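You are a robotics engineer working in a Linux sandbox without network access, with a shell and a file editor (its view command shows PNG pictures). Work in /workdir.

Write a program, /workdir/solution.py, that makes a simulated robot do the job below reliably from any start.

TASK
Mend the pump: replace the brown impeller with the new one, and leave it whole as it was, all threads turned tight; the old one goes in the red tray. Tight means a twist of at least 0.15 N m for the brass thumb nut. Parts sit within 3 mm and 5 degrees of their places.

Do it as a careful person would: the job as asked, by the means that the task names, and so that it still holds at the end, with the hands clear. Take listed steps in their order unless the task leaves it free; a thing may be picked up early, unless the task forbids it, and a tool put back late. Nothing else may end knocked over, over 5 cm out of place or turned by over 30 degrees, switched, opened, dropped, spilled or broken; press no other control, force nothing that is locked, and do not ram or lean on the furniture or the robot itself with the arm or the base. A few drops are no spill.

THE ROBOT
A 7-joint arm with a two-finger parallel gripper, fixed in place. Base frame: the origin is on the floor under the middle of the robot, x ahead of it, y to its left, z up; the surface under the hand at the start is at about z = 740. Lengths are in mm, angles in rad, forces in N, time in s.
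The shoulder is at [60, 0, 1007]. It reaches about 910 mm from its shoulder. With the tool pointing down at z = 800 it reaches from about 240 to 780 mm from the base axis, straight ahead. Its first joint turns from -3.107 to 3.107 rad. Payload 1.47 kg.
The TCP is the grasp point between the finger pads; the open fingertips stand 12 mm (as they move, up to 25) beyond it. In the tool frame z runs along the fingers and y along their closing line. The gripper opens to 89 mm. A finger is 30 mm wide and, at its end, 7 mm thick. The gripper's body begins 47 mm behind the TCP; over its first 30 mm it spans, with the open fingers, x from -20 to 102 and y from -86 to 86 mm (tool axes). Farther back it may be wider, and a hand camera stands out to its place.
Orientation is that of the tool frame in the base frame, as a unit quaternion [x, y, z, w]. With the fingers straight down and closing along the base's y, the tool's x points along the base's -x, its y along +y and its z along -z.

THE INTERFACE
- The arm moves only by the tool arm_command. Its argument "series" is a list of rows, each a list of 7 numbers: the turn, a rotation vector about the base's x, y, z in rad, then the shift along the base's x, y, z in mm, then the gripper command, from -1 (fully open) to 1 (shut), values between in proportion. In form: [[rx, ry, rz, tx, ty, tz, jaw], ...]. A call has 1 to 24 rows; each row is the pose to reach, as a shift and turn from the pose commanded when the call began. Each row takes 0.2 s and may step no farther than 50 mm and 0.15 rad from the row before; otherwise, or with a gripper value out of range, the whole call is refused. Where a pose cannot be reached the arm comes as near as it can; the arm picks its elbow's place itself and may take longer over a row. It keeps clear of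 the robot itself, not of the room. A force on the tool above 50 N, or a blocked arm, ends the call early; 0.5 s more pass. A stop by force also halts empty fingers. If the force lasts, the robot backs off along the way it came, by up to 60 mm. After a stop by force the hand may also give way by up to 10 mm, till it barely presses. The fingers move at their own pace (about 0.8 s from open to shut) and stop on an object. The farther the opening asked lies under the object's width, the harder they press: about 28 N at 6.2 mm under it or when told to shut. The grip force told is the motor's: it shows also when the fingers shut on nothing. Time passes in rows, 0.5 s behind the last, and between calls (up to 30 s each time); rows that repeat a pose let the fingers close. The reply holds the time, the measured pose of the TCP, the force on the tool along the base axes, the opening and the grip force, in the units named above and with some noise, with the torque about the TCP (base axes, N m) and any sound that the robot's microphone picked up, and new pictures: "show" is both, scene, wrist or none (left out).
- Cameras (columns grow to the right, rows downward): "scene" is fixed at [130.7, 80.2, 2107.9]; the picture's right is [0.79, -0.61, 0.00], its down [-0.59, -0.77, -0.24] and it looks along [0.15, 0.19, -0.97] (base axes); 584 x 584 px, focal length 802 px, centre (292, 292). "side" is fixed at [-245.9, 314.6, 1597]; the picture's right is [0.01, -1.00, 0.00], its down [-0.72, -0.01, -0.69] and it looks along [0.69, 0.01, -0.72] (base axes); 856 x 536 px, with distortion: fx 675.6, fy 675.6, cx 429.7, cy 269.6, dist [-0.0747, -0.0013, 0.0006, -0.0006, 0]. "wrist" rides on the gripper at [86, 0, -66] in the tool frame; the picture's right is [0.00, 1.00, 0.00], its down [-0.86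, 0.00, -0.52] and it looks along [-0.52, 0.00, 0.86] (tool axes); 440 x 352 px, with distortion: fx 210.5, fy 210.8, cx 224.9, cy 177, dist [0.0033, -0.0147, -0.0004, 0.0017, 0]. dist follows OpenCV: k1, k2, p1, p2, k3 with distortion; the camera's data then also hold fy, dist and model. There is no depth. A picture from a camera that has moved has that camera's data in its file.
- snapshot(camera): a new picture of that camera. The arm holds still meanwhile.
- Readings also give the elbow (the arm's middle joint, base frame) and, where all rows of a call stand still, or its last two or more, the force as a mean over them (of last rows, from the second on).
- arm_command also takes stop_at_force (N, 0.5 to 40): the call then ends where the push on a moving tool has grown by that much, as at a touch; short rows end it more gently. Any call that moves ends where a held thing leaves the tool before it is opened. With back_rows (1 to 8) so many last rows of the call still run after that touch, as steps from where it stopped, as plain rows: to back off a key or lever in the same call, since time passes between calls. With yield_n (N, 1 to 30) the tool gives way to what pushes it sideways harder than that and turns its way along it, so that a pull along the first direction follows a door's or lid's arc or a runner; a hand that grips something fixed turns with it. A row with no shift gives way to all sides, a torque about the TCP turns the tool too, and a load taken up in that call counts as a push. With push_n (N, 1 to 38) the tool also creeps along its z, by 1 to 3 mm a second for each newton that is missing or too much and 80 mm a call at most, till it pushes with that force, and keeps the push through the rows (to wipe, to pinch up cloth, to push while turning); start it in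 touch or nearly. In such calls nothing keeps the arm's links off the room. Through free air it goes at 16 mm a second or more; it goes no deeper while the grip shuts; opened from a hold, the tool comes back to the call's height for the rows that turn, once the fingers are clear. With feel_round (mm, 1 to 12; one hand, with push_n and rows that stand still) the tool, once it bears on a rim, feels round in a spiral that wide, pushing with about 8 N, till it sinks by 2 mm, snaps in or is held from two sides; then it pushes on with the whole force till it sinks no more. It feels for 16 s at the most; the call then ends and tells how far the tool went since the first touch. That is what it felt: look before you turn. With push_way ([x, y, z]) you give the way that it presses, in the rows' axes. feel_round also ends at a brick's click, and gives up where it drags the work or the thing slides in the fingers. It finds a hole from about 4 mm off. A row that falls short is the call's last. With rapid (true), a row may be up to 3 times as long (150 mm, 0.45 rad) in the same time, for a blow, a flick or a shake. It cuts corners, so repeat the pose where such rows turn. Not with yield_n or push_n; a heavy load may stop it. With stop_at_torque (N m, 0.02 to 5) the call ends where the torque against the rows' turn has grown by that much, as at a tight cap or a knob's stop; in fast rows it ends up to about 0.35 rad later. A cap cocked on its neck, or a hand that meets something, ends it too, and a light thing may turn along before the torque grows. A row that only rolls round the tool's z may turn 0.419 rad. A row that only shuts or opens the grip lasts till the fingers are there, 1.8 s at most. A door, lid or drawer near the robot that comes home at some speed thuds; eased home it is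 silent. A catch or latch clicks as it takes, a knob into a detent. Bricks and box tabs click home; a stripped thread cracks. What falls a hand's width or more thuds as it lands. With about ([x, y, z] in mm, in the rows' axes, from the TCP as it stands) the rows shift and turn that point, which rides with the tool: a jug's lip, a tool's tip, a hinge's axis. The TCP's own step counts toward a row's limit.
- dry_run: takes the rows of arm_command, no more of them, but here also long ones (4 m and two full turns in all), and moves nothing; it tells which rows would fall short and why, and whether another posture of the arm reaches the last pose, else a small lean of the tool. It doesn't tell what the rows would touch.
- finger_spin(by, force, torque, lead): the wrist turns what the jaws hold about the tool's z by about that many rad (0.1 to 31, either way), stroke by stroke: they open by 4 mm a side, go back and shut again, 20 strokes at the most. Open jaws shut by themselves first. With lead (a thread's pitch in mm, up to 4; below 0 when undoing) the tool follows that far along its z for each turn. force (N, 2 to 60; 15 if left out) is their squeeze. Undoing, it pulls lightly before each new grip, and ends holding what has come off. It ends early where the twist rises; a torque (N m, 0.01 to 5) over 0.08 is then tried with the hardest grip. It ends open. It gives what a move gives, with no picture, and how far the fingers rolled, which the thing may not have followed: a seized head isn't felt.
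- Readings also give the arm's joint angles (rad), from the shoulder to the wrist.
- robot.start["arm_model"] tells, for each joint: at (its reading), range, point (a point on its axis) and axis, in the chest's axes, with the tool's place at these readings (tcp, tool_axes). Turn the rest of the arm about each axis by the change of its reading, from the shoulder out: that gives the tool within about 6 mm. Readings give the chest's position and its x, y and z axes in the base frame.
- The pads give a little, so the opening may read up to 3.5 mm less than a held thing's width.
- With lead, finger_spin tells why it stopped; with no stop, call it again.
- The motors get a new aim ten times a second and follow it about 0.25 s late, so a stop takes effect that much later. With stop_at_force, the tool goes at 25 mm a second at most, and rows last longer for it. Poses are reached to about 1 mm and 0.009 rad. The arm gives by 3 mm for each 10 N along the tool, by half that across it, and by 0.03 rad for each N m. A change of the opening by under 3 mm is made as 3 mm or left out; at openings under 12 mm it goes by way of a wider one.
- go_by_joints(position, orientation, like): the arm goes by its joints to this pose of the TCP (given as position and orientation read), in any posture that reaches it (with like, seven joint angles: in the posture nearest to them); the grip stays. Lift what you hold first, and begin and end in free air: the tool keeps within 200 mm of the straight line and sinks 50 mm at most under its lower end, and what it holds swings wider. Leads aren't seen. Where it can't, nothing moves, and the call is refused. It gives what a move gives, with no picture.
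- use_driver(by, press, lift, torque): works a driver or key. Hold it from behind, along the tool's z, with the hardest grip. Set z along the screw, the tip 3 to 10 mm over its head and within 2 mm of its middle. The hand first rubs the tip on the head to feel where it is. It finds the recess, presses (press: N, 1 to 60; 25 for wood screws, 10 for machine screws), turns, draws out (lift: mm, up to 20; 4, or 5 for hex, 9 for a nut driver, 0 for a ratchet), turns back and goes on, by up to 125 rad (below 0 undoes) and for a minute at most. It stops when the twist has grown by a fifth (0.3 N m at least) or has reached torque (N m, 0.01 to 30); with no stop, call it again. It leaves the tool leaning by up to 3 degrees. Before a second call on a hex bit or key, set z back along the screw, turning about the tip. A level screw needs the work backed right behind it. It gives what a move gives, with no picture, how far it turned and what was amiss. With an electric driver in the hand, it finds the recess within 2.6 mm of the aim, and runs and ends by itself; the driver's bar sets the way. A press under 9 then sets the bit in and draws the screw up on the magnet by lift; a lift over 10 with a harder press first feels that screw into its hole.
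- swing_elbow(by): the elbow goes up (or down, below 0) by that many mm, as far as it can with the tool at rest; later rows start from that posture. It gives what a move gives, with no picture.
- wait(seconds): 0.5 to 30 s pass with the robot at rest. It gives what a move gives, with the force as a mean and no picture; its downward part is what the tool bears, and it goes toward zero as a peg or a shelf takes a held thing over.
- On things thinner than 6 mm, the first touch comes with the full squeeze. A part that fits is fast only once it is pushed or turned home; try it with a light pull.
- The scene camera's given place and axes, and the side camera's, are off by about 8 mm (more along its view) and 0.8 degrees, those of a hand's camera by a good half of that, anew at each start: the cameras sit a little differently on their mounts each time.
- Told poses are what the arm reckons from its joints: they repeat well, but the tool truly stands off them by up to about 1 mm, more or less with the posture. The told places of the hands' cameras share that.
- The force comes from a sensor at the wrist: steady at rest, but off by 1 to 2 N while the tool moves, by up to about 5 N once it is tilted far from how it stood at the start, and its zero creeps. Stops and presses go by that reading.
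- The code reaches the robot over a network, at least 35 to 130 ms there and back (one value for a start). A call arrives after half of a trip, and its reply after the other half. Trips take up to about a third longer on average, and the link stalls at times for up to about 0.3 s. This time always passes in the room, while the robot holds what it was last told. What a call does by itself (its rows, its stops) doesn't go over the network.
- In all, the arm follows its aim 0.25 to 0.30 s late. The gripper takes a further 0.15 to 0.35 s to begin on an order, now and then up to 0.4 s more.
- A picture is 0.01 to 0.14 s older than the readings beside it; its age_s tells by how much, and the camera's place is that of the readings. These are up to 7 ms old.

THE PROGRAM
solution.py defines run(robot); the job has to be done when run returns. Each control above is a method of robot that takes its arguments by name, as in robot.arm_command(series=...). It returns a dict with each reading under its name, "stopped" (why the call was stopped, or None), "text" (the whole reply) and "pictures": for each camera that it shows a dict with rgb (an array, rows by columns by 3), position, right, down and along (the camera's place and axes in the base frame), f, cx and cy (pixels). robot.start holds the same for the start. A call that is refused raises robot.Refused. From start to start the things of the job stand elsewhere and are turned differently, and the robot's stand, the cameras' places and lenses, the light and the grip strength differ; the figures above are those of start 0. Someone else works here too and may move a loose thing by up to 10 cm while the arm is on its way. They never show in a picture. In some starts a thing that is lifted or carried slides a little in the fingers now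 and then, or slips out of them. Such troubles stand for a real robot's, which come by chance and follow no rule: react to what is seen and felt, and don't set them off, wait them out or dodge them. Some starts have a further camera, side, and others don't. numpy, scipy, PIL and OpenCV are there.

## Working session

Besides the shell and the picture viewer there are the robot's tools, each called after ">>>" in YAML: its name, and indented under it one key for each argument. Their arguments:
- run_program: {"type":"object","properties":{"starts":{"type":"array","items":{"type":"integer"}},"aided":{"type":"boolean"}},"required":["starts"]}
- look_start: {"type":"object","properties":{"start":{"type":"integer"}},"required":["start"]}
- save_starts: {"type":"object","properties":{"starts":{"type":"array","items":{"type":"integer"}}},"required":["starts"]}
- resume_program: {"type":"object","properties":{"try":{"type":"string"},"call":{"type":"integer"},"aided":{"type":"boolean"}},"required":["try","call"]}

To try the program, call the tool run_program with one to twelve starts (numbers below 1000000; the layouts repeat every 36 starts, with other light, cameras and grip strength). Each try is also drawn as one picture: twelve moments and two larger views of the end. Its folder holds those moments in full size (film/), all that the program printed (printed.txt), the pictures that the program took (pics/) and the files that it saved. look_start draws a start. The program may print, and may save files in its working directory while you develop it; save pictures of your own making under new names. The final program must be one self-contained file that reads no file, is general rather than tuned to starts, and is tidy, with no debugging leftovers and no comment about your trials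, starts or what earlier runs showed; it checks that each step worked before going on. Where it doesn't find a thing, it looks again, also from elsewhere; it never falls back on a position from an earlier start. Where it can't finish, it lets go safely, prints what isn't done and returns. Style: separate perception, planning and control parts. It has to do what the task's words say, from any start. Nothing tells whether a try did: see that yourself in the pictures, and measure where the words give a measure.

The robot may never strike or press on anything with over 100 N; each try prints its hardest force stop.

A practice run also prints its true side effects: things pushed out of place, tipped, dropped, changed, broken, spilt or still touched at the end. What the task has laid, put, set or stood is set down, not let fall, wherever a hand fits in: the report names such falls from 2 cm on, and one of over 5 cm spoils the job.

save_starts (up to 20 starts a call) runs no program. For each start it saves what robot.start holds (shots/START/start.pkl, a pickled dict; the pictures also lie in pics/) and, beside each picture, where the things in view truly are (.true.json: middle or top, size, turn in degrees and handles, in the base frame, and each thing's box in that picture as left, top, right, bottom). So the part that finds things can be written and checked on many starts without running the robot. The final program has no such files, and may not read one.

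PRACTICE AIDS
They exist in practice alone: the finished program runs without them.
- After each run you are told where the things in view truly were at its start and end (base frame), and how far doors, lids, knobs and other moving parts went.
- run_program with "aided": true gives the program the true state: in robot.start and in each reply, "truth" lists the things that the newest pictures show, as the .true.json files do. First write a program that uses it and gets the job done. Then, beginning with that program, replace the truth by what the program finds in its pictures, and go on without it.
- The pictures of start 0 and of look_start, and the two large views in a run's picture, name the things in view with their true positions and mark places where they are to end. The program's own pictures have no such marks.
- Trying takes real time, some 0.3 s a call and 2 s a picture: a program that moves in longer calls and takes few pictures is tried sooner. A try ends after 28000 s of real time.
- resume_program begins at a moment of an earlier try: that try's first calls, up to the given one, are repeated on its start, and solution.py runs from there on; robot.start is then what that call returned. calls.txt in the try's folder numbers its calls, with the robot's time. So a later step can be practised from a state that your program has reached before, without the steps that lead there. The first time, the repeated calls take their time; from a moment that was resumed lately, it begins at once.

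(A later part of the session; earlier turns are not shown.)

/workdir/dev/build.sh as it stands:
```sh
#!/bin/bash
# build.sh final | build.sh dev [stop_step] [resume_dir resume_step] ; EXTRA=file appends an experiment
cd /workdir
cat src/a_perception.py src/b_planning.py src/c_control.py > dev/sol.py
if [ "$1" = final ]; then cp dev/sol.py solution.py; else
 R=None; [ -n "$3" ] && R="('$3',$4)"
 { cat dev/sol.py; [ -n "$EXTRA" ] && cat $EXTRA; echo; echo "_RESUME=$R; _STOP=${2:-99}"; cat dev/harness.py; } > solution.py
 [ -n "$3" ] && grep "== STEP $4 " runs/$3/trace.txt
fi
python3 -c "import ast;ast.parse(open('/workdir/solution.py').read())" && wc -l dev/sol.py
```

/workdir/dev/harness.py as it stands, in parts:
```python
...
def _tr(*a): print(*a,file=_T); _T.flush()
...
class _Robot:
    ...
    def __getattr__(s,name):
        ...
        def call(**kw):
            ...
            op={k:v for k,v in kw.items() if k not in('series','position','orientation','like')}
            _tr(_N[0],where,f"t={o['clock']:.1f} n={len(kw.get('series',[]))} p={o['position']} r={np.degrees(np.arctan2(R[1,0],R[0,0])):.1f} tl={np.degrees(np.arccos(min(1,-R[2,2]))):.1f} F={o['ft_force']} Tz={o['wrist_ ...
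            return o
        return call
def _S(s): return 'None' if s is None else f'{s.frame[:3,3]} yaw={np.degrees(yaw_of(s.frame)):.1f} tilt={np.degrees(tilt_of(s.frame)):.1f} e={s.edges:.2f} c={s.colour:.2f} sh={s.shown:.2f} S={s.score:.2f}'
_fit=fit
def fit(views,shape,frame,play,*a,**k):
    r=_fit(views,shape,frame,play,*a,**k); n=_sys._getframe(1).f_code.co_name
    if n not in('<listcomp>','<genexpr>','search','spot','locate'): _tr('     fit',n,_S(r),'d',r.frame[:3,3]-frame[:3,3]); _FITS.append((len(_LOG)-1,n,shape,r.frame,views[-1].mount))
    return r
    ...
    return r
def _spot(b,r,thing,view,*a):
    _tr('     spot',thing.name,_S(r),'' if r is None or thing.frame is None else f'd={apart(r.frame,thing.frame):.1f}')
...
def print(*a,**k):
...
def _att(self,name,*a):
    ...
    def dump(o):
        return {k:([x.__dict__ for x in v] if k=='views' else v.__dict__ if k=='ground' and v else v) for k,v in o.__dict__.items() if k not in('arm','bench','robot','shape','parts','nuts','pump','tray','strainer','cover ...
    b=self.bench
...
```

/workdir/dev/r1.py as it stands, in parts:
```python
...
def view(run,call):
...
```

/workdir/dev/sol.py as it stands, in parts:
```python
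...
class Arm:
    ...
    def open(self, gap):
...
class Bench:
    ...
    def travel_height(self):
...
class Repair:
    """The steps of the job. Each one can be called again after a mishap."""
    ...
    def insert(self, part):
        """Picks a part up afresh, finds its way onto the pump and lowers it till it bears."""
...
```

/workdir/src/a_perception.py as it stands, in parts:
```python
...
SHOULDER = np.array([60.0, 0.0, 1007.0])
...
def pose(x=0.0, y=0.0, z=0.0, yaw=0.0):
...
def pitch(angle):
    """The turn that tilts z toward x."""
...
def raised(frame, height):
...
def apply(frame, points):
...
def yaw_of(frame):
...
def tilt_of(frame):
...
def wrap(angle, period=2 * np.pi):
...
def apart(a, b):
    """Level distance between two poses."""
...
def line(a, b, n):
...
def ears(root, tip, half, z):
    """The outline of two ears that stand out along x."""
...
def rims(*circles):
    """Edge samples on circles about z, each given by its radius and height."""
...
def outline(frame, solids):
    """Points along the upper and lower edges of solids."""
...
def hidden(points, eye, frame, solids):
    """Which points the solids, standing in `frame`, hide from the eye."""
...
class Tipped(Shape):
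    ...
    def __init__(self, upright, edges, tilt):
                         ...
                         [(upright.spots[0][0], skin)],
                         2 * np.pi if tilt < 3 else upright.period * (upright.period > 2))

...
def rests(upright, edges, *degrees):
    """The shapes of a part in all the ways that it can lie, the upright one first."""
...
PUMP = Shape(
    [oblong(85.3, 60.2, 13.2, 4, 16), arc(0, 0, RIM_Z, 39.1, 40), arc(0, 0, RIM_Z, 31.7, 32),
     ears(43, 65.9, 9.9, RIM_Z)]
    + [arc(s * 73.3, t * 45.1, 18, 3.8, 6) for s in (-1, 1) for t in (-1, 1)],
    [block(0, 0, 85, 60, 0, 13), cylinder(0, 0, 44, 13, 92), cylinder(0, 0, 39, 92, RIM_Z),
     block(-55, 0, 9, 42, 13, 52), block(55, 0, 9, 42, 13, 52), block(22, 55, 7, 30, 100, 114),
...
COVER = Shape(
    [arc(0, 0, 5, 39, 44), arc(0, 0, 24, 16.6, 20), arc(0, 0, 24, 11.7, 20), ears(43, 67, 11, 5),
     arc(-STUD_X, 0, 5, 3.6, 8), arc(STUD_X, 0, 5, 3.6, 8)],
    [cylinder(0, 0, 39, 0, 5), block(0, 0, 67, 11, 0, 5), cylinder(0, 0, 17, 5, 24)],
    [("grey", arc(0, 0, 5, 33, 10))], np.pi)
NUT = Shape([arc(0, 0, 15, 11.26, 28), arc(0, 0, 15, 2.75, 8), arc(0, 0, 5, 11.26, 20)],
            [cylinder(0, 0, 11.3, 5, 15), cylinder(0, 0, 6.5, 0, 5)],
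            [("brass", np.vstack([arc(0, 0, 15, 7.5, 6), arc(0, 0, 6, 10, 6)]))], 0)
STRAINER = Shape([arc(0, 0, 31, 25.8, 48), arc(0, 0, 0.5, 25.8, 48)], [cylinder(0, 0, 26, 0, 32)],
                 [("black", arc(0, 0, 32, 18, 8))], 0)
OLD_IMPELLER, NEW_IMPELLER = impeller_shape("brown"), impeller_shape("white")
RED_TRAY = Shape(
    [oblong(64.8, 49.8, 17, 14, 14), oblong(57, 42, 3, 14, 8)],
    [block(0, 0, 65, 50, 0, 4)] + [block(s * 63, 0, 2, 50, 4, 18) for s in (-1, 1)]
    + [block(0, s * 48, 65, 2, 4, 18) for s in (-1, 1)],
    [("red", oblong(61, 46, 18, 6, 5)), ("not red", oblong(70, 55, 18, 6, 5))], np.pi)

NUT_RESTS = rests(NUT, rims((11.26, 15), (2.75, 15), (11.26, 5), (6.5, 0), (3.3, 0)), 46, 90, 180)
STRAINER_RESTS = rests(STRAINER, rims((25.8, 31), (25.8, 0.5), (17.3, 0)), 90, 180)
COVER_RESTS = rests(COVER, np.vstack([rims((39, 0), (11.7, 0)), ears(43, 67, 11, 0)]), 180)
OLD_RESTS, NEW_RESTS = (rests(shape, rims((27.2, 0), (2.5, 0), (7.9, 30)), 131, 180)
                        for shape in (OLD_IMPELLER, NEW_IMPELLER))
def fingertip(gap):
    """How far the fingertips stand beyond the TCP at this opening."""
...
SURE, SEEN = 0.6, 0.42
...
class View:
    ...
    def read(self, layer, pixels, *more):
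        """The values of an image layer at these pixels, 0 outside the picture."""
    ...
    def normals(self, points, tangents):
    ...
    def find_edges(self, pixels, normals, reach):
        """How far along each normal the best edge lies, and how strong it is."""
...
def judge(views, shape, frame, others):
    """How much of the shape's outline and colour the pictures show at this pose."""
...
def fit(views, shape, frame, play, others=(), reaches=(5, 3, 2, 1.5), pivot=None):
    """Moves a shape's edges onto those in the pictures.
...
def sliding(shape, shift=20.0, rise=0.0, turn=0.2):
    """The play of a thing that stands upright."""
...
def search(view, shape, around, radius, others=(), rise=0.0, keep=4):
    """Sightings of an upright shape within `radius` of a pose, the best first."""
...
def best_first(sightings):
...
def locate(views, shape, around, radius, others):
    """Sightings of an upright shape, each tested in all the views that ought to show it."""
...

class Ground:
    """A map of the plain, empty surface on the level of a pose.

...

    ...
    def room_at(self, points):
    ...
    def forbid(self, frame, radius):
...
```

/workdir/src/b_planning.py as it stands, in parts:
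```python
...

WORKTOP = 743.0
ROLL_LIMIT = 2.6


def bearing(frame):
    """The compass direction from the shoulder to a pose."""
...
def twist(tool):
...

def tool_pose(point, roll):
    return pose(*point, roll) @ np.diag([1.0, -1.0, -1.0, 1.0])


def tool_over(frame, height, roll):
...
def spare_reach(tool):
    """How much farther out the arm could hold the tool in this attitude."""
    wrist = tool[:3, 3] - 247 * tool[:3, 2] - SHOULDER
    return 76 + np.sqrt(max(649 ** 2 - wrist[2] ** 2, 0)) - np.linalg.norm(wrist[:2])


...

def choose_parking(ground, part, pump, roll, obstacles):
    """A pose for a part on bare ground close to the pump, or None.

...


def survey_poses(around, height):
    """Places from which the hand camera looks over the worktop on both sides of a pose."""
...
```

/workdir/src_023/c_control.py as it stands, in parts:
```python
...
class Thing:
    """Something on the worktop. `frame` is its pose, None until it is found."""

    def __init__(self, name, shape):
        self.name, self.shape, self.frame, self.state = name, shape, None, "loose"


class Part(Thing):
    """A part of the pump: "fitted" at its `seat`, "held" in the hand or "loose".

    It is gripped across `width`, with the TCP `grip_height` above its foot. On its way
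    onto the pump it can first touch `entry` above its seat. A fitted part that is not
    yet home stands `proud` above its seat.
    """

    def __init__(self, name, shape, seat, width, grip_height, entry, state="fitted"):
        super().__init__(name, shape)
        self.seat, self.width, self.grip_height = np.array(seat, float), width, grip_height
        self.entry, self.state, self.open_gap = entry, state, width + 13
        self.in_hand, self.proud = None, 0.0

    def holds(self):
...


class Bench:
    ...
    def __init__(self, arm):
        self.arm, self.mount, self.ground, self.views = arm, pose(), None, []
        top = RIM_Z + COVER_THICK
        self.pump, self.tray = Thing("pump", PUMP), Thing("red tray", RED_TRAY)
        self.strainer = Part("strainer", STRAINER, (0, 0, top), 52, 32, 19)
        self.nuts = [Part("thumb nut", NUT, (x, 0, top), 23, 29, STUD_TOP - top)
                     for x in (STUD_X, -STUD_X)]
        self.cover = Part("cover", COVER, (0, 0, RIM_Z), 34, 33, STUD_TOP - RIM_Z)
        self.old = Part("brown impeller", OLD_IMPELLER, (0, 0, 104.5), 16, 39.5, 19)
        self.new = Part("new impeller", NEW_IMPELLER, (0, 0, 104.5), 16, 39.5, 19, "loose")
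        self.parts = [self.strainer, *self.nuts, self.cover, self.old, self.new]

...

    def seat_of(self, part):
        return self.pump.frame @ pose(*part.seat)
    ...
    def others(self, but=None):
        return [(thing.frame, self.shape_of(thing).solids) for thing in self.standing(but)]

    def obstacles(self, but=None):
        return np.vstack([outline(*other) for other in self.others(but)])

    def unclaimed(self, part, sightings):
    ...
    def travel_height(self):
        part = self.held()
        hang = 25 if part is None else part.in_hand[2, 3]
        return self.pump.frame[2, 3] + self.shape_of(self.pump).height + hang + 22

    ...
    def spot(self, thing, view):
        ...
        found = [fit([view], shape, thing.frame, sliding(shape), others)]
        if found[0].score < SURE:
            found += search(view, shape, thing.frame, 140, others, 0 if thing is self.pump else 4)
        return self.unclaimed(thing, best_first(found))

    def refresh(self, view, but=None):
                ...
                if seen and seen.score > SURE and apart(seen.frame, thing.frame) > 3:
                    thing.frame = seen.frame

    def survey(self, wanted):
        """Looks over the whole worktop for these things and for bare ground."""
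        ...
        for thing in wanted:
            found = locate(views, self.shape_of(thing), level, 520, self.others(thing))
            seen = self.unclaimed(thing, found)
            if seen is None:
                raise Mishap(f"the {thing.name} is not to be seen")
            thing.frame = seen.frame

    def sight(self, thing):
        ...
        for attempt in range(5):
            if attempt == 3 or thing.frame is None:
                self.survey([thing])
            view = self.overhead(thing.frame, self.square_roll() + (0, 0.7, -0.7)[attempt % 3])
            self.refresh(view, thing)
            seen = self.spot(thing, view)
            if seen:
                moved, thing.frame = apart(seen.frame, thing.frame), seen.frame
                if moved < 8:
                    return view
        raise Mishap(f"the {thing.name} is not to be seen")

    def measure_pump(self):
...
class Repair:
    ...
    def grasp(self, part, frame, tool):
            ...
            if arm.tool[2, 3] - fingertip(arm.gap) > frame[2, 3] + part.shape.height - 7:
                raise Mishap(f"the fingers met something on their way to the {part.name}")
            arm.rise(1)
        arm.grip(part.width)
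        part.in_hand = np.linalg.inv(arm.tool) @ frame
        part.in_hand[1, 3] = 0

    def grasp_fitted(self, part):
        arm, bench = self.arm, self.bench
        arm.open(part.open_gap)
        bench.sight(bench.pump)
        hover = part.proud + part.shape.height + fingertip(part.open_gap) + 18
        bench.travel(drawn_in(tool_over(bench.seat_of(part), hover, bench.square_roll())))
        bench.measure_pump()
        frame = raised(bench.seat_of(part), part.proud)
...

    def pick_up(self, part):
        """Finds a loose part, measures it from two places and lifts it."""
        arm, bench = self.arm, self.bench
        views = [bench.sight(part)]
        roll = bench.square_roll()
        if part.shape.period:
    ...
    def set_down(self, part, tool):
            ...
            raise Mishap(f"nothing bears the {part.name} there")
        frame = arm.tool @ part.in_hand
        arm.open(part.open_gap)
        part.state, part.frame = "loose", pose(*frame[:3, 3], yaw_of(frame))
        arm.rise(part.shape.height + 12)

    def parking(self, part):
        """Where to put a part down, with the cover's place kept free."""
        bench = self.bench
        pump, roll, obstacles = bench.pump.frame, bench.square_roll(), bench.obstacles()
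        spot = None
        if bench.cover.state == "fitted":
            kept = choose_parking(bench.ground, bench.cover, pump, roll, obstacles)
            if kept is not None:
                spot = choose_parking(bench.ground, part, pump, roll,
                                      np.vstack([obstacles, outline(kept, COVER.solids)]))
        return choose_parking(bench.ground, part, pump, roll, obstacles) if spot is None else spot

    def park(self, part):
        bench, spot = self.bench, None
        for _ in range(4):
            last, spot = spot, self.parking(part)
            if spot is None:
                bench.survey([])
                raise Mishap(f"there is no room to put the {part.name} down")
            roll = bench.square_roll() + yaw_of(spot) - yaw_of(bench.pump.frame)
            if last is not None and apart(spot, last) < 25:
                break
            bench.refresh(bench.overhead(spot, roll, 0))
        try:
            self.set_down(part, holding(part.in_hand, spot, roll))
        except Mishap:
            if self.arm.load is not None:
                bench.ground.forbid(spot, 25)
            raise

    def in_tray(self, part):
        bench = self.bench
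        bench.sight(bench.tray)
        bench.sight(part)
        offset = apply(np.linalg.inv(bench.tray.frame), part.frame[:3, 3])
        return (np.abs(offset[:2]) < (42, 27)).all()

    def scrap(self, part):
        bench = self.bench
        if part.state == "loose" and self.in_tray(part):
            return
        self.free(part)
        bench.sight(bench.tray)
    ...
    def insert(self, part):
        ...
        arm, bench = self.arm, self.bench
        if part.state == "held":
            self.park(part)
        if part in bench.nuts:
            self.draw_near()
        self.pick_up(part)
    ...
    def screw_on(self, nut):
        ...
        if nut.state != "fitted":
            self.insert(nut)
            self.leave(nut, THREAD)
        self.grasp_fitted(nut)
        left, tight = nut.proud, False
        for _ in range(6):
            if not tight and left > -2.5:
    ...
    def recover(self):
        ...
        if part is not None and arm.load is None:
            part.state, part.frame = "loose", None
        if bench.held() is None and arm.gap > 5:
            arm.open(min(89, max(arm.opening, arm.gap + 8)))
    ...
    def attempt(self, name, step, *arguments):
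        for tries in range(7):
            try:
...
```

View /workdir/dev/v/a.png

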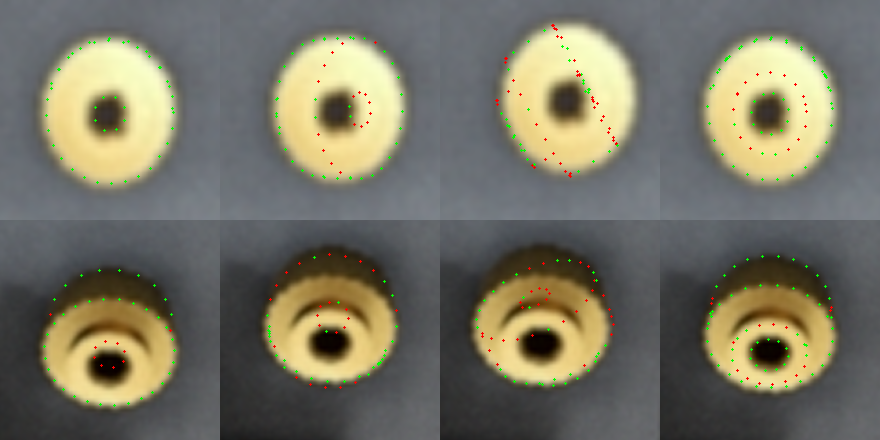

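```bash
cd /workdir; grep -n "pick_up.look" runs/023_start14/trace.txt | cut -d: -f2 | cut -c1-40 | tail -5; grep "pick_up.look\|PRINT\|TRUE.*strainer" runs/023_start20/trace.txt | cut -c1-90 | head -40; cat > dev/r2.py <<'EOF'
from r1 import *
V=[view('023_start14',c) for c in (360,)]
sh=S.NUT_RESTS[3]; f=S.fit([view('023_start14',356)]+V,sh,S.pose(436,465.4,746),S.sliding(sh,rise=4)).frame; print(f[:3,3])
for z in (0,1,2,3,4,5,6):
    row=[]
    for r in np.arange(2.5,9.6,.5):
        e=S.rims((r,z)); P=S.apply(f@sh.rest,e[:,:3]); T=e[:,3:]@(f@sh.rest)[:3,:3].T
        px,n=V[0].normals(P,T); o,s=V[0].find_edges(px,n,1.5); row.append((np.exp(-(o/.5)**2)*np.sqrt(s)).mean())
    print(z,np.array(row))
print(np.arange(2.5,9.6,.5))
EOF
cd /workdir; PYTHONDONTWRITEBYTECODE=1 python3 -c "import sys;sys.path.insert(0,'dev');exec(open('dev/r2.py').read())"
```

```text
308 pick_up.look.picture PIC 66
334 pick_up.look.picture PIC 74
360 pick_up.look.picture PIC 82
427 pick_up.look.picture PIC 93
453 pick_up.look.picture PIC 101
     TRUE black strainer [428. 569. 887.] -45.0 0
PRINT While trying to take off the strainer: the part slipped out of the fingers.
     TRUE black strainer [622. 201. 756.] -175.0 180
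66 pick_up.look.picture PIC 24
     TRUE black strainer [172. 657. 926.] -175.0 180
     TRUE black strainer [172. 658. 756.] -175.0 180
171 pick_up.look.picture PIC 41
201 pick_up.look.picture PIC 45
220 pick_up.look.picture PIC 49
252 pick_up.look.picture PIC 55
285 pick_up.look.picture PIC 61
     TRUE black strainer [199. 713. 756.] -170.0 180
PRINT While trying to press on the strainer: the strainer is not where it was.
296 pick_up.look.picture PIC 64
     TRUE black strainer [385. 527. 926.] 153.0 175
     TRUE black strainer [428. 571. 914.] 152.0 180
PRINT While trying to press on the strainer: the strainer did not find its way.
     TRUE black strainer [175. 656. 931.] 150.0 176
     TRUE black strainer [176. 657. 756.] 150.0 180
334 pick_up.look.picture PIC 69
     TRUE black strainer [386. 528. 926.] 150.0 180
     TRUE black strainer [428. 570. 914.] 150.0 180
PRINT While trying to press on the strainer: the strainer did not find its way.
     TRUE black strainer [171. 653. 927.] 150.0 179
372 pick_up.look.picture PIC 74
PRINT While trying to press on the strainer: the strainer did not find its way.
     TRUE black strainer [168. 657. 932.] 150.0 180
410 pick_up.look.picture PIC 79
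     TRUE black strainer [385. 529. 926.] 150.0 180
     TRUE black strainer [429. 571. 915.] 150.0 180
PRINT While trying to press on the strainer: the strainer did not find its way.
     TRUE black strainer [163. 641. 926.] 150.0 179
448 pick_up.look.picture PIC 84
PRINT While trying to press on the strainer: the strainer did not find its way.
PRINT While trying to press on the strainer: the part slipped out of the fingers.
PRINT Not done: press on the strainer; see that the brown impeller is in the red tray
[435.9 465.4 746.3]
0 [0.2 2.9 5.3 3.7 0.3 0.  0.  0.  0.4 1.9 2.6 1.8 1.5 1.1 1.3]
1 [0.  1.9 7.8 3.1 0.3 0.  0.  0.1 2.4 2.1 0.1 0.2 1.7 3.1 1.6]
2 [2.5 2.8 2.2 1.6 2.  1.  0.1 2.5 1.9 0.2 0.1 0.7 1.4 0.7 2.2]
3 [1.7 0.6 0.9 0.9 0.7 1.3 3.9 2.  0.1 0.1 1.1 1.9 0.1 0.  0.1]
4 [0.  0.  0.2 0.4 1.5 2.4 1.7 1.7 0.6 0.9 2.2 0.2 0.  0.  0. ]
5 [0.  0.  0.1 1.3 1.6 1.3 0.5 0.5 1.7 2.9 0.8 0.1 0.  0.  0. ]
6 [0.  0.3 1.8 1.1 0.6 0.5 0.1 1.3 1.9 1.2 1.4 0.6 0.  0.  0. ]
[2.5 3.  3.5 4.  4.5 5.  5.5 6.  6.5 7.  7.5 8.  8.5 9.  9.5]
```

```bash
cd /workdir; sed -i 's/cylinder(0, 0, 6.5, 0, 5)\]/cylinder(0, 0, 7.4, 0, 5)]/; s/(11.26, 5), (6.5, 0), (3.3, 0)), 46, 90, 180)/(11.26, 5), (7.4, 0), (3.5, 0)), 52, 90, 180)/' src/a_perception.py; dev/build.sh dev; python3 dev/r1.py 023_start14 nut 356,360|cut -d'|' -f2; python3 dev/r1.py 023_start14 nut 330,334|cut -d'|' -f2; grep "PIC" runs/023_start20/trace.txt | awk '$1>=320 && $1<=372' | cut -c1-40 | tr '\n' ';'; python3 dev/r1.py 023_start20 strainer 62,66; cp dev/v/a.png dev/v/b.png;  grep "pick_up.look" -B12 runs/023_start15/trace.txt | grep PIC | tail -2; python3 dev/r1.py 022_start11 new 114; cp dev/v/a.png dev/v/c.png
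```

```text
1435 dev/sol.py
[437.0, 466.0, 753.0] 44.0 180
 t  0 [436.  465.3 742. ] y   0 e0.89 c0.88 sh0.83 S0.82 E30 0.2s
 t 52 [434.7 466.3 744. ] y -39 e0.63 c0.67 sh0.91 S0.51 E1 0.3s
 t 90 [431.9 466.9 740.6] y -14 e0.42 c0.75 sh0.70 S0.35 E-20 0.3s
 t180 [436.  465.4 746.5] y   0 e0.84 c0.86 sh0.95 S0.77 E40 0.2s
[530.0, 270.0, 747.0] -93.0 0
 t  0 [529.5 269.9 740.4] y   0 e1.00 c0.89 sh0.83 S0.94 E41 0.2s
 t 52 [528.  270.7 738.4] y -31 e0.65 c0.81 sh0.95 S0.57 E9 0.3s
 t 90 [532.7 270.6 740.2] y-176 e0.42 c0.70 sh0.73 S0.35 E-22 0.3s
 t180 [529.5 269.8 745.2] y   0 e0.71 c0.88 sh0.94 S0.65 E23 0.3s
323 overhead.look.picture PIC 67;331 overhead.look.picture PIC 68;334 pick_up.look.picture PIC 69;340 overhead.look.picture PIC 70;343 measure_pump.look.picture PIC 71;361 overhead.look.picture PIC 72;369 overhead.look.picture PIC 73;372 pick_up.look.picture PIC 74;[622.0, 201.0, 756.0] -175.0 180
t  0 [622.2 200.7 741.1] y   0 e1.00 c1.00 sh0.60 S1.00 E29 | t  0 [622.2 200.6 741.2] y   0 e0.99 c1.00 sh0.67 S0.99 E63 0.2s
t 90 [522.4 132.3 743.4] y 119 e0.46 c1.00 sh0.64 S0.46 E-3 | t 90 [521.9 132.3 742.6] y 120 e0.42 c0.70 sh0.63 S0.35 E-21 0.6s
t180 [622.3 200.7 741.1] y   0 e0.78 c0.92 sh0.70 S0.74 E22 | t180 [622.1 200.6 740.7] y   0 e0.79 c0.97 sh0.83 S0.77 E59 0.3s
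275 overhead.look.picture PIC 52
279 pick_up.look.picture PIC 53
[16.0, 708.0, 755.0] 72.0 131
t  0 [ 34.8 679.1 742.8] y   1 e0.34 c0.81 sh0.92 S0.30 E-19 | t  0 [ 34.9 679.1 742.8] y   1 e0.35 c0.79 sh0.92 S0.30 E-19 0.3s
t131 [ 19.6 705.8 742.6] y-152 e0.83 c1.00 sh1.00 S0.83 E26 | t131 [ 19.4 706.1 742.1] y-152 e0.84 c1.00 sh1.00 S0.84 E27 0.6s
t180 [ 36.  699.8 743.6] y   0 e0.38 c0.95 sh1.08 S0.37 E-9 | t180 [ 31.3 695.3 742.9] y   0 e0.33 c1.00 sh1.08 S0.33 E-11 0.2s
```

View /workdir/dev/v/b.png

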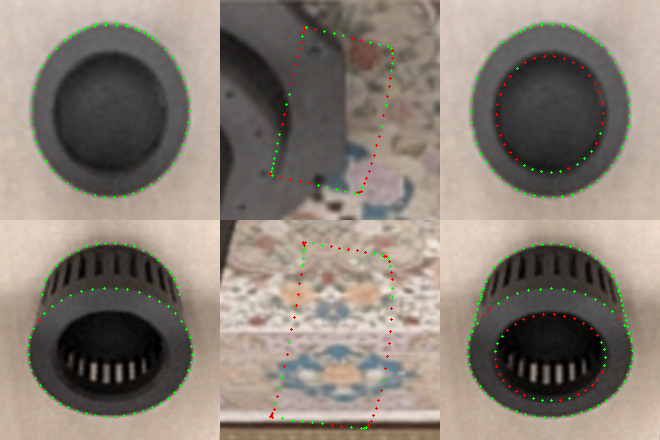

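```bash
cd /workdir; cat > dev/r2.py <<'EOF'
from r1 import *
V=[view('023_start20',c) for c in (62,66)]
sh=S.STRAINER_RESTS[2]; f=S.fit(V,sh,S.pose(622.2,200.6,741),S.sliding(sh,rise=4)).frame; print(f[:3,3])
for z in (-1,0,1,2,3):
    row=[]
    for r in np.arange(16,20.1,.5):
        e=S.rims((r,z)); P=S.apply(f@sh.rest,e[:,:3]); T=e[:,3:]@(f@sh.rest)[:3,:3].T; t=0
        for v in V:
            px,n=v.normals(P,T); o,s=v.find_edges(px,n,1.5); t+=(np.exp(-(o/.5)**2)*np.sqrt(s)).mean()
        row.append(t)
    print(z,np.array(row))
print(np.arange(16,20.1,.5))
EOF
python3 -c "import sys;sys.path.insert(0,'dev');exec(open('dev/r2.py').read())"; python3 dev/r1.py 023_start15 strainer 275,279; python3 -c "
import cv2,numpy as np
a,c=cv2.imread('dev/v/a.png'),cv2.imread('dev/v/c.png'); cv2.imwrite('dev/v/a.png',np.vstack([a,c]))"
```

```text
[622.1 200.6 740.7]
-1 [0.7 0.4 0.9 1.8 2.7 5.1 3.4 0.3 0. ]
0 [1.  0.7 0.4 0.7 3.2 7.1 2.8 0.2 0. ]
1 [0.8 1.5 1.1 1.4 2.8 4.7 4.  1.1 0.1]
2 [0.5 0.3 2.4 2.8 1.3 4.3 3.4 0.9 1. ]
3 [0.8 1.3 1.7 0.9 2.  4.3 3.6 1.  0.2]
[16.  16.5 17.  17.5 18.  18.5 19.  19.5 20. ]
[584.0, 198.0, 756.0] -45.0 0
t  0 [583.7 196.9 739.5] y   0 e1.00 c0.87 sh0.50 S0.92 E20 | t  0 [583.6 196.9 738.7] y   0 e0.93 c0.94 sh0.61 S0.90 E46 0.2s
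t 90 [503.4 158.9 741.7] y 171 e0.46 c0.92 sh1.18 S0.44 E-8 | t 90 [502.8 158.5 740. ] y 172 e0.43 c0.63 sh1.12 S0.33 E-41 0.6s
t180 [583.7 196.9 739.1] y   0 e0.59 c0.87 sh0.63 S0.54 E4 | t180 [583.6 196.9 738.2] y   0 e0.62 c0.94 sh0.79 S0.60 E21 0.3s
```

View /workdir/dev/v/a.png

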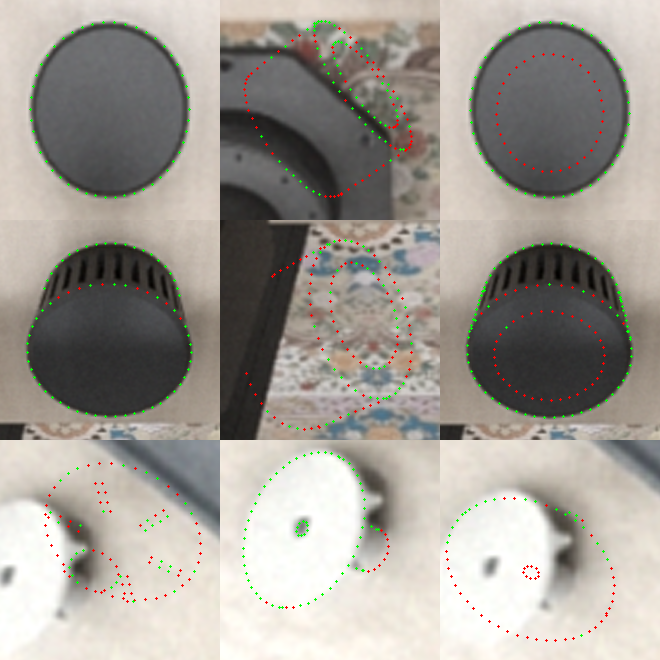

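```bash
cd /workdir; python3 - <<'EOF'
import re
def rep(a,b):
    global s
    assert s.count(a)==1,(s.count(a),a)
    s=s.replace(a,b)
p='src/a_perception.py'; s=open(p).read()
rep('(17.3, 0))','(18.5, 0))')
rep('''COVER_RESTS = rests(COVER, np.vstack([rims((39, 0), (11.7, 0)), ears(43, 67, 11, 0)]), 180)
''','')
rep('''2 * np.pi if tilt < 3 else upright.period * (upright.period > 2))''','''2 * np.pi if tilt < 3 else 0)''')
rep('''class Ground:''','''def tell_rest(views, shapes, around, others):
    """The best sighting among the ways that a part can lie, as the later views bear it out."""
    found = []
    for shape, view in itertools.product(shapes, views[:2]):
        for seen in search(view, shape, around, 25, others, rise=4, keep=2):
            for turn in (0, np.pi) if shape.period > 4 else (0,):
                start = seen.frame @ pose(yaw=turn)
                frame = fit(views, shape, start, sliding(shape, rise=8) + (0, 0, 0, 0.05, 0.05, 0),
                            others, (8, 5, 3, 2, 1.5), raised(start, shape.height / 2)).frame
                found.append(judge(views[1:], shape, frame, others))
    return max(found, key=lambda seen: seen.evidence, default=None)


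class Ground:''')
open(p,'w').write(s)

p='src/b_planning.py'; s=open(p).read()
rep('''ROLL_LIMIT = 2.6
''','''ROLL_LIMIT = 2.6
LEAN_LIMITS = (-0.52, 1.02)
''')
rep('''def tool_pose(point, roll):
    return pose(*point, roll) @ np.diag([1.0, -1.0, -1.0, 1.0])
''','''def tool_pose(point, roll, lean=0.0):
    """The tool pointing down, or leaning so that its camera rises."""
    return pose(*point, roll) @ pitch(-lean) @ np.diag([1.0, -1.0, -1.0, 1.0])
''')
rep('''    wrist = tool[:3, 3] - 247 * tool[:3, 2] - SHOULDER
    return 76 + np.sqrt(max(649 ** 2 - wrist[2] ** 2, 0)) - np.linalg.norm(wrist[:2])
''','''    x, y, z = apply(np.linalg.inv(tool), SHOULDER) - WRIST
    return 76 + np.sqrt(max(649 ** 2 - z ** 2, 0)) - np.hypot(x, y)
''')
rep('''WORKTOP = 743.0
''','''WORKTOP = 743.0
WRIST, EYE = np.array([0.0, 0.0, -247.0]), np.array([86.0, 0.0, -66.0])
''')
rep('''def choose_parking(''','''def upright_lean(in_hand):
    """The lean of the tool that comes nearest to standing its part up, and the tilt then left."""
    lean = 0.25 + wrap(np.arctan2(in_hand[0, 2], -in_hand[2, 2]) - 0.25)
    return np.clip(lean, *LEAN_LIMITS), abs(lean - np.clip(lean, *LEAN_LIMITS))


def choose_righting_hold(part, obstacles):
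    """A pose of the tool across a fallen part's axis from which it can be stood up best."""
    body, solids = part.shape.body(part.frame)
    waist, floor = apply(body, (0, 0, part.waist)), outline(body, solids)[:, 2].min()
    rolls = bearing(body) + 0.2 * np.array(sorted(range(-13, 14), key=abs))
    if np.sin(tilt_of(body)) > 0.15:
        rolls = np.arctan2(body[1, 2], body[0, 2]) + np.array([0, np.pi])
    options = []
    for lean, roll in itertools.product((0, -0.26, 0.26, -0.52, 0.52), rolls):
        depth = min(8, (waist[2] - floor - 15 * abs(np.sin(lean)) - 1.5) / np.cos(lean))
        tool = tool_pose(waist, roll, lean) @ pose(z=depth - fingertip(part.width))
        if depth > -1.5 and abs(twist(tool)) < ROLL_LIMIT:
            room = min(clearance(tool, part.open_gap, obstacles), spare_reach(raised(tool, 50)) - 10)
            left = upright_lean(np.linalg.inv(tool) @ body)[1]
            options.append(((min(room, 5), -round(left, 1), min(room, 20)), tool))
    return max(options, key=lambda option: option[0])[1]


def choose_righting_place(ground, part, near, obstacles):
    """The tool's pose that sets a part down as upright as it can, or None.

    The nearest spot wins where the hand has room to lean both ways.
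    """
    spots = ground.points[ground.room > 35]
    spots = spots[np.argsort(np.linalg.norm(spots - near[:3, 3], axis=1))][::7]
    strip, tree = line((-125, 0, 0), (115, 0, 0), 12)[:, :3], cKDTree(obstacles)
    best, best_margin = None, 0.25
    for spot, turn in itertools.product(spots, (0.7, -0.7, 1.1, -1.1, 1.5, -1.5)):
        roll = bearing(pose(*spot)) + turn
        margin = min(1.0, ground.room_at(apply(pose(*spot, roll), strip)).min() / 30)
        for lean in LEAN_LIMITS:
            if margin > best_margin:
                tool = tool_pose(spot + (0, 0, 30), roll, lean)
                wrist = apply(tool, WRIST)
                margin = min(margin, spare_reach(tool) / 60, tree.query(wrist)[0] / 150,
                             (np.linalg.norm((wrist - SHOULDER)[:2]) - 280) / 60,
                             tree.query(spot)[0] / 90, clearance(tool, 70, obstacles) / 40)
        if margin > best_margin:
            best, best_margin = tool_pose(spot, roll, upright_lean(part.in_hand)[0]), margin
    if best is None:
        return None
    corners = apply(best, [(x, 0, fingertip(part.width)) for x in (-15, 15)])
    lowest = np.vstack([corners, outline(best @ part.in_hand, part.shape.solids)])[:, 2].min()
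    return raised(best, best[2, 3] - lowest)


def choose_parking(''')
rep('''def survey_poses(''','''def close_poses(frame, height, others):
    """Two places from which the hand camera sees a thing close up, from different sides."""
    obstacles, top = np.vstack([outline(*other) for other in others]), raised(frame, height)
    chosen = []
    for rise, turn in itertools.product((35, 70, 120, 180), (0.7, -0.7, 1.3, -1.3, 0, 1.9, -1.9)):
        tool = drawn_in(tool_over(top, rise, bearing(frame) + turn), 10)
        if (clearance(tool, 70, obstacles) > 10
                and all(abs(twist(tool) - twist(other)) > 1.1 for other in chosen)
                and not any(hidden([top[:3, 3]], apply(tool, EYE), *other) for other in others)):
            chosen.append(tool)
    return chosen[:2]


def survey_poses(''')
open(p,'w').write(s)

p='src/c_control.py'; s=open(p).read()
rep('''    """Something on the worktop. `frame` is its pose, None until it is found."""

    def __init__(self, name, shape):
        self.name, self.shape, self.frame, self.state = name, shape, None, "loose"
''','''    """Something on the worktop. `frame` is its pose, None until it is found.

    `rests` are its shapes in all the ways that it can lie, and `shape` is the present one.
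    It is `astray` while it may lie in any of them.
    """

    def __init__(self, name, rests):
        self.name, self.rests, self.shape = name, rests, rests[0]
        self.frame, self.state, self.astray = None, "loose", False

    @property
    def tipped(self):
        return self.shape is not self.rests[0]

    def place(self, seen):
        self.frame, self.shape = seen.frame, seen.shape if self.astray else self.shape
''')
rep('''    It is gripped across `width`, with the TCP `grip_height` above its foot. On its way
    onto the pump it can first touch `entry` above its seat. A fitted part that is not
    yet home stands `proud` above its seat.
    """

    def __init__(self, name, shape, seat, width, grip_height, entry, state="fitted"):
        super().__init__(name, shape)
        self.seat, self.width, self.grip_height = np.array(seat, float), width, grip_height
        self.entry, self.state, self.open_gap = entry, state, width + 13
        self.in_hand, self.proud = None, 0.0
''','''    Upright, it is gripped across its `neck`, with the TCP `grip_height` above its foot;
    tipped, across its widest part. On its way onto the pump it can first touch `entry`
    above its seat. A fitted part that is not yet home stands `proud` above its seat.
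    """

    def __init__(self, name, rests, seat, neck, grip_height, entry, state="fitted"):
        super().__init__(name, rests)
        self.seat, self.neck, self.grip_height = np.array(seat, float), neck, grip_height
        self.entry, self.state, self.in_hand, self.proud = entry, state, None, 0.0

    @property
    def width(self):
        return 2 * self.shape.solids[0, 3] if self.tipped else self.neck

    @property
    def open_gap(self):
        return self.width + 13

    @property
    def waist(self):
        """Where along its axis the pads bear."""
        upright = self.grip_height - fingertip(self.neck) + 8
        return self.shape.solids[0, 5:].mean() if self.tipped else upright
''')
rep('''self.ground, self.views = arm, pose(), None, []
''','''self.ground, self.views = arm, pose(), None, []
        self.bumps = np.zeros((0, 3))
''')
rep('Thing("pump", PUMP), Thing("red tray", RED_TRAY)','Thing("pump", [PUMP]), Thing("red tray", [RED_TRAY])')
rep('Part("strainer", STRAINER,','Part("strainer", STRAINER_RESTS,')
rep('Part("thumb nut", NUT,','Part("thumb nut", NUT_RESTS,')
rep('Part("cover", COVER,','Part("cover", [COVER],')
rep('"brown impeller", OLD_IMPELLER,','"brown impeller", OLD_RESTS,')
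rep('"new impeller", NEW_IMPELLER,','"new impeller", NEW_RESTS,')
rep('''    def seat_of(self, part):''','''    def ways_of(self, thing):
        return thing.rests if thing.astray else [self.shape_of(thing)]

    def seat_of(self, part):''')
rep('''        return [(thing.frame, self.shape_of(thing).solids) for thing in self.standing(but)]

    def obstacles(self, but=None):
        return np.vstack([outline(*other) for other in self.others(but)])
''','''        return [self.shape_of(thing).body(thing.frame) for thing in self.standing(but)]

    def obstacles(self, but=None):
        return np.vstack([self.bumps] + [outline(*other) for other in self.others(but)])

    def lose(self, part):
        """Notes that a part has come to rest somehow, somewhere under the hand."""
        part.state, part.astray, part.shape = "loose", True, part.rests[0]
        part.frame = pose(*(self.arm.tool @ part.in_hand)[:2, 3], self.pump.frame[2, 3] - 3)
''')
rep('''        hang = 25 if part is None else part.in_hand[2, 3]
''','''        hang = 25 if part is None else outline(part.in_hand, part.shape.solids)[:, 2].max()
''')
rep('''        if found[0].score < SURE:
            found += search(view, shape, thing.frame, 140, others, 0 if thing is self.pump else 4)
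''','''        if found[0].score < SURE or thing.astray:
            for shape in self.ways_of(thing):
                found += search(view, shape, thing.frame, 140, others, 4 * (thing is not self.pump))
''')
rep('''                    thing.frame = seen.frame

    def survey''','''                    thing.place(seen)

    def survey''')
rep('''            found = locate(views, self.shape_of(thing), level, 520, self.others(thing))
            seen = self.unclaimed(thing, found)
            if seen is None:
                raise Mishap(f"the {thing.name} is not to be seen")
            thing.frame = seen.frame
''','''            seen = self.unclaimed(thing, best_first(
                seen for shape in self.ways_of(thing)
                for seen in locate(views, shape, level, 520, self.others(thing))))
            if seen is None:
                raise Mishap(f"the {thing.name} is not to be seen")
            thing.place(seen)
''')
rep('''            if attempt == 3 or thing.frame is None:
                self.survey([thing])
''','''            if attempt == 3:
                thing.astray = len(thing.rests) > 1
                self.survey([thing])
''')
rep('''            if seen:
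                moved, thing.frame = apart(seen.frame, thing.frame), seen.frame
                if moved < 8:
                    return view
        raise Mishap(f"the {thing.name} is not to be seen")
''','''            if seen and (seen.score > SURE or attempt > 2 or not thing.astray):
                moved = apart(seen.frame, thing.frame)
                thing.place(seen)
                if moved < 8:
                    return view
        raise Mishap(f"the {thing.name} is not to be seen")

    def examine(self, part):
        """Finds a part that is astray, and tells from close up how it lies."""
        views, others = [self.sight(part)], self.others(part)
        self.arm.open(70)
        for tool in close_poses(part.frame, part.shape.height, others):
            self.travel(tool)
            views.append(self.look())
        seen = tell_rest(views, part.rests, part.frame, others) if views[1:] else None
        if seen is None or seen.score < SEEN:
            raise Mishap(f"the {part.name} is not where it was")
        part.place(seen)
''')
rep('''                raise Mishap(f"the fingers met something on their way to the {part.name}")
            arm.rise(1)
        arm.grip(part.width)
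        part.in_hand = np.linalg.inv(arm.tool) @ frame
''','''                tips = [(0, side * (arm.gap / 2 + 4), fingertip(arm.gap)) for side in (-1, 1)]
                self.bench.bumps = np.vstack([self.bench.bumps, apply(arm.tool, tips)])
                raise Mishap(f"the fingers met something on their way to the {part.name}")
            arm.rise(1)
        arm.grip(part.width)
        part.in_hand = np.linalg.inv(arm.tool) @ frame @ part.shape.rest
''')
rep('''    def pick_up(self, part):
        """Finds a loose part, measures it from two places and lifts it."""
        arm, bench = self.arm, self.bench
        views = [bench.sight(part)]
''','''    def stand_up(self, part):
        """Turns a part that is astray, a swing at a time, until it stands upright and free."""
        arm, bench = self.arm, self.bench
        for _ in range(6):
            bench.examine(part)
            obstacles = bench.obstacles(part)
            hold = choose_hold(part.frame, part.holds(), bench.square_roll(), obstacles)
            if not part.tipped and tilt_of(part.frame) < 0.07 and clearance(*hold, obstacles) > 2:
                part.frame, part.astray = pose(*part.frame[:3, 3], yaw_of(part.frame)), False
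                return
            tool = choose_righting_hold(part, obstacles)
            arm.open(part.open_gap)
            bench.travel(raised(tool, part.shape.height + 15))
            self.grasp(part, part.frame, tool)
            part.state = "held"
            arm.rise(15, 5)
            self.park(part)
        raise Mishap(f"the {part.name} does not stand up")

    def pick_up(self, part):
        """Finds a loose part, measures it from two places and lifts it."""
        arm, bench = self.arm, self.bench
        views = [] if part.astray else [bench.sight(part)]
        if part.astray:
            self.stand_up(part)
            views = [bench.sight(part)]
''')
rep('''        frame = arm.tool @ part.in_hand
        arm.open(part.open_gap)
        part.state, part.frame = "loose", pose(*frame[:3, 3], yaw_of(frame))
        arm.rise(part.shape.height + 12)

    def parking(self, part):
        """Where to put a part down, with the cover's place kept free."""
        bench = self.bench
        pump, roll, obstacles = bench.pump.frame, bench.square_roll(), bench.obstacles()
        spot = None
''','''        frame = arm.tool @ part.in_hand
        if part.astray:
            arm.rise(1)
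        arm.open(part.open_gap)
        part.state, part.frame = "loose", pose(*frame[:3, 3], yaw_of(frame))
        if part.astray:
            self.bench.lose(part)
        arm.rise(part.shape.height + 12)
        if part.astray:
            self.bench.settle()

    def parking(self, part):
        """The tool's pose for putting a part down, or None. The cover's place is kept free."""
        bench = self.bench
        pump, roll, obstacles = bench.pump.frame, bench.square_roll(), bench.obstacles()
        if part.astray:
            return choose_righting_place(bench.ground, part, part.frame, obstacles)
        spot = None
''')
rep('''        return choose_parking(bench.ground, part, pump, roll, obstacles) if spot is None else spot

    def park(self, part):
        bench, spot = self.bench, None
        for _ in range(4):
            last, spot = spot, self.parking(part)
            if spot is None:
                bench.survey([])
                raise Mishap(f"there is no room to put the {part.name} down")
            roll = bench.square_roll() + yaw_of(spot) - yaw_of(bench.pump.frame)
            if last is not None and apart(spot, last) < 25:
                break
            bench.refresh(bench.overhead(spot, roll, 0))
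        try:
            self.set_down(part, holding(part.in_hand, spot, roll))
        except Mishap:
            if self.arm.load is not None:
                bench.ground.forbid(spot, 25)
            raise
''','''        if spot is None:
            spot = choose_parking(bench.ground, part, pump, roll, obstacles)
        if spot is None:
            return None
        return holding(part.in_hand, spot, roll + yaw_of(spot) - yaw_of(pump))

    def park(self, part):
        bench, tool = self.bench, None
        for _ in range(4):
            last, tool = tool, self.parking(part)
            if tool is None:
                bench.survey([])
                raise Mishap(f"there is no room to put the {part.name} down")
            if last is not None and apart(tool, last) < 25:
                break
            bench.refresh(bench.overhead(tool, yaw_of(tool), 0))
        try:
            self.set_down(part, tool)
        except Mishap:
            if self.arm.load is not None:
                bench.ground.forbid(tool, 25)
            raise
''')
rep('''        if part.state == "loose" and self.in_tray(part):
            return
''','''        if part.state == "loose" and self.in_tray(part) and not part.astray:
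            return
''')
rep('''        arm, bench = self.arm, self.bench
        if part.state == "loose":
            self.pick_up(part)
''','''        arm, bench = self.arm, self.bench
        if part.state == "held" and part.astray:
            self.park(part)
        if part.state == "loose":
            self.pick_up(part)
''')
rep('''        if part.state == "held":
            self.park(part)
        if part in bench.nuts:''','''        if part.state == "held":
            self.park(part)
            part.astray = True
        if part in bench.nuts:''')
rep('''            self.insert(nut)
            self.leave(nut, THREAD)
''','''            self.insert(nut)
            if self.above_seat(nut) < THREAD / 2:
                raise Mishap("a thumb nut slides down its stud")
            self.leave(nut, THREAD)
''')
rep('''            part.state, part.frame = "loose", None
''','''            bench.lose(part)
''')
rep('for tries in range(7):','for tries in range(10):')
open(p,'w').write(s)

p='dev/harness.py'; s=open(p).read()
rep("'robot','shape','parts'","'robot','shape','rests','parts'")
rep("""def _S(s): return 'None' if s is None else f'{s.frame[:3,3]}""","""def _S(s): return 'None' if s is None else f't{np.degrees(tilt_of(s.shape.rest)):.0f} {s.frame[:3,3]}""")
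rep("'search','spot','locate')","'search','spot','locate','tell_rest')")
rep("def _spot(b,","""_tell=tell_rest
def tell_rest(views,shapes,*a):
    rs=[_tell(views,[sh],*a) for sh in shapes]; rs=[r for r in rs if r]
    for r in sorted(rs,key=lambda r:-r.evidence)[:2]: _tr('     rest',_S(r),f'E={r.evidence:.0f}')
    return max(rs,key=lambda r:r.evidence,default=None)
def _spot(b,""")
rep("tl={np.degrees(np.arccos(min(1,-R[2,2]))):.1f}","tl={np.degrees(np.arccos(min(1,-R[2,2]))):.1f}")
open(p,'w').write(s)
EOF
grep -n "above_seat thumb" runs/023_start1[3-9]/trace.txt | awk '{print $5}' | tr '\n' ' '; grep -n "for t,d in zip" dev/harness.py
```

```text
6.62 7.17 6.15 6.81 -2.74 6.78 9.72 10.82 9.82 9.82 10.92 11.12 6.12 6.67 8.14 6.19 6.6 6.83 6.42 5.5 7.02 103:        for t,d in zip((self.bench.pump,self.bench.tray,*self.bench.parts),ts): t.__dict__.update(d)
```

```bash
cd /workdir; sed -i 's/thing.astray = len(thing.rests) > 1/thing.astray = thing in self.parts/' src/c_control.py; cat > dev/x_drop.py <<'EOF'
_rng=np.random.default_rng(int(__import__('time').time()*1000)%100000)
def _drop(self, part):
    arm,b=self.arm,self.bench
    self.free(part)
    t=choose_righting_place(b.ground,part,b.pump.frame,b.obstacles())
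    lean=_rng.uniform(0.75,1.0); h=_rng.uniform(50,130)
    b.travel(drawn_in(tool_pose((*t[:2,3],b.travel_height()),yaw_of(t)),12))
    b.travel(tool_pose((*t[:2,3],743+h+20),yaw_of(t),lean))
    arm.open(part.open_gap); b.lose(part); b.settle()
def _steps(self):
    b=self.bench
    out=[("find the pump", self.find_pump),("find the new impeller and the red tray", b.survey, [b.new, b.tray])]
    for k in range(2):
        out+=[(f"s{k}", self.drop, b.strainer),(f"S{k}", self.stand_up, b.strainer),(f"n{k}", self.drop, b.nuts[0]),(f"N{k}", self.stand_up, b.nuts[0]),(f"i{k}", self.drop, b.new),(f"I{k}", self.stand_up, b.new)]
    return out
Repair.drop=_drop; Repair.steps=_steps
EOF
EXTRA=dev/x_drop.py dev/build.sh dev; awk 'length>100{print FILENAME": "FNR}' dev/sol.py; python3 -m pyflakes dev/sol.py 2>&1 | head
```

```text
1605 dev/sol.py
dev/sol.py: 739
dev/sol.py: 1167
python3.13: No module named pyflakes
```

>>> run_program:
  starts: [3,8]
  aided: true

```text
start 3: the program ran to its end; ended at 888 s after 318 calls; force stops 0; side effects: none; picture: runs/024_start3/film.png
truly, at the start (base frame, mm): grey pump cover middle [357.0, 499.0, 878.0], turned -45.0 degrees; new impeller middle [384.0, 327.0, 761.0], turned -46.0 degrees; brass thumb nut middle [317.0, 538.0, 878.0], turned -45.0 degrees; brass thumb nut middle [397.0, 459.0, 878.0], turned -45.0 degrees; black strainer middle [357.0, 499.0, 887.0], turned -45.0 degrees; pump scrap top [527.0, 414.0, 750.0], turned -45.0 degrees
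truly, at the end (base frame, mm): grey pump cover middle [357.0, 498.0, 878.0], turned -45.0 degrees; new impeller middle [594.0, 81.0, 755.0], turned -102.0 degrees; brass thumb nut middle [317.0, 538.0, 878.0], turned -45.0 degrees; brass thumb nut middle [673.0, 282.0, 747.0], turned 178.0 degrees; black strainer middle [645.0, 129.0, 756.0], turned -145.0 degrees; brown impeller middle [357.0, 498.0, 866.0], turned -45.0 degrees; pump scrap top [527.0, 414.0, 750.0], turned -45.0 degrees; red tray middle [527.0, 414.0, 755.0], turned -45.0 degrees

start 8: the program ran to its end; ended at 968 s after 348 calls; force stops 0; side effects: none; picture: runs/024_start8/film.png
truly, at the start (base frame, mm): grey pump cover middle [392.0, 463.0, 878.0], turned -45.0 degrees; new impeller middle [484.0, 240.0, 761.0], turned 37.0 degrees; brass thumb nut middle [353.0, 503.0, 878.0], turned -45.0 degrees; brass thumb nut middle [432.0, 424.0, 878.0], turned -45.0 degrees; black strainer middle [392.0, 463.0, 887.0], turned -45.0 degrees; pump scrap top [562.0, 378.0, 750.0], turned -45.0 degrees; blue cooler pump middle [399.0, 470.0, 814.0], turned -45.0 degrees; grey tray middle [421.0, 435.0, 747.0], turned -45.0 degrees
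truly, at the end (base frame, mm): grey pump cover middle [392.0, 463.0, 878.0], turned -45.0 degrees; new impeller middle [726.0, 87.0, 755.0], turned 12.0 degrees; brass thumb nut middle [353.0, 503.0, 878.0], turned -45.0 degrees; brass thumb nut middle [623.0, 243.0, 747.0], turned -76.0 degrees; black strainer middle [600.0, 63.0, 756.0], turned -135.0 degrees; brown impeller middle [392.0, 463.0, 866.0], turned -45.0 degrees; pump scrap top [562.0, 378.0, 750.0], turned -45.0 degrees; red tray middle [562.0, 378.0, 755.0], turned -45.0 degrees
```

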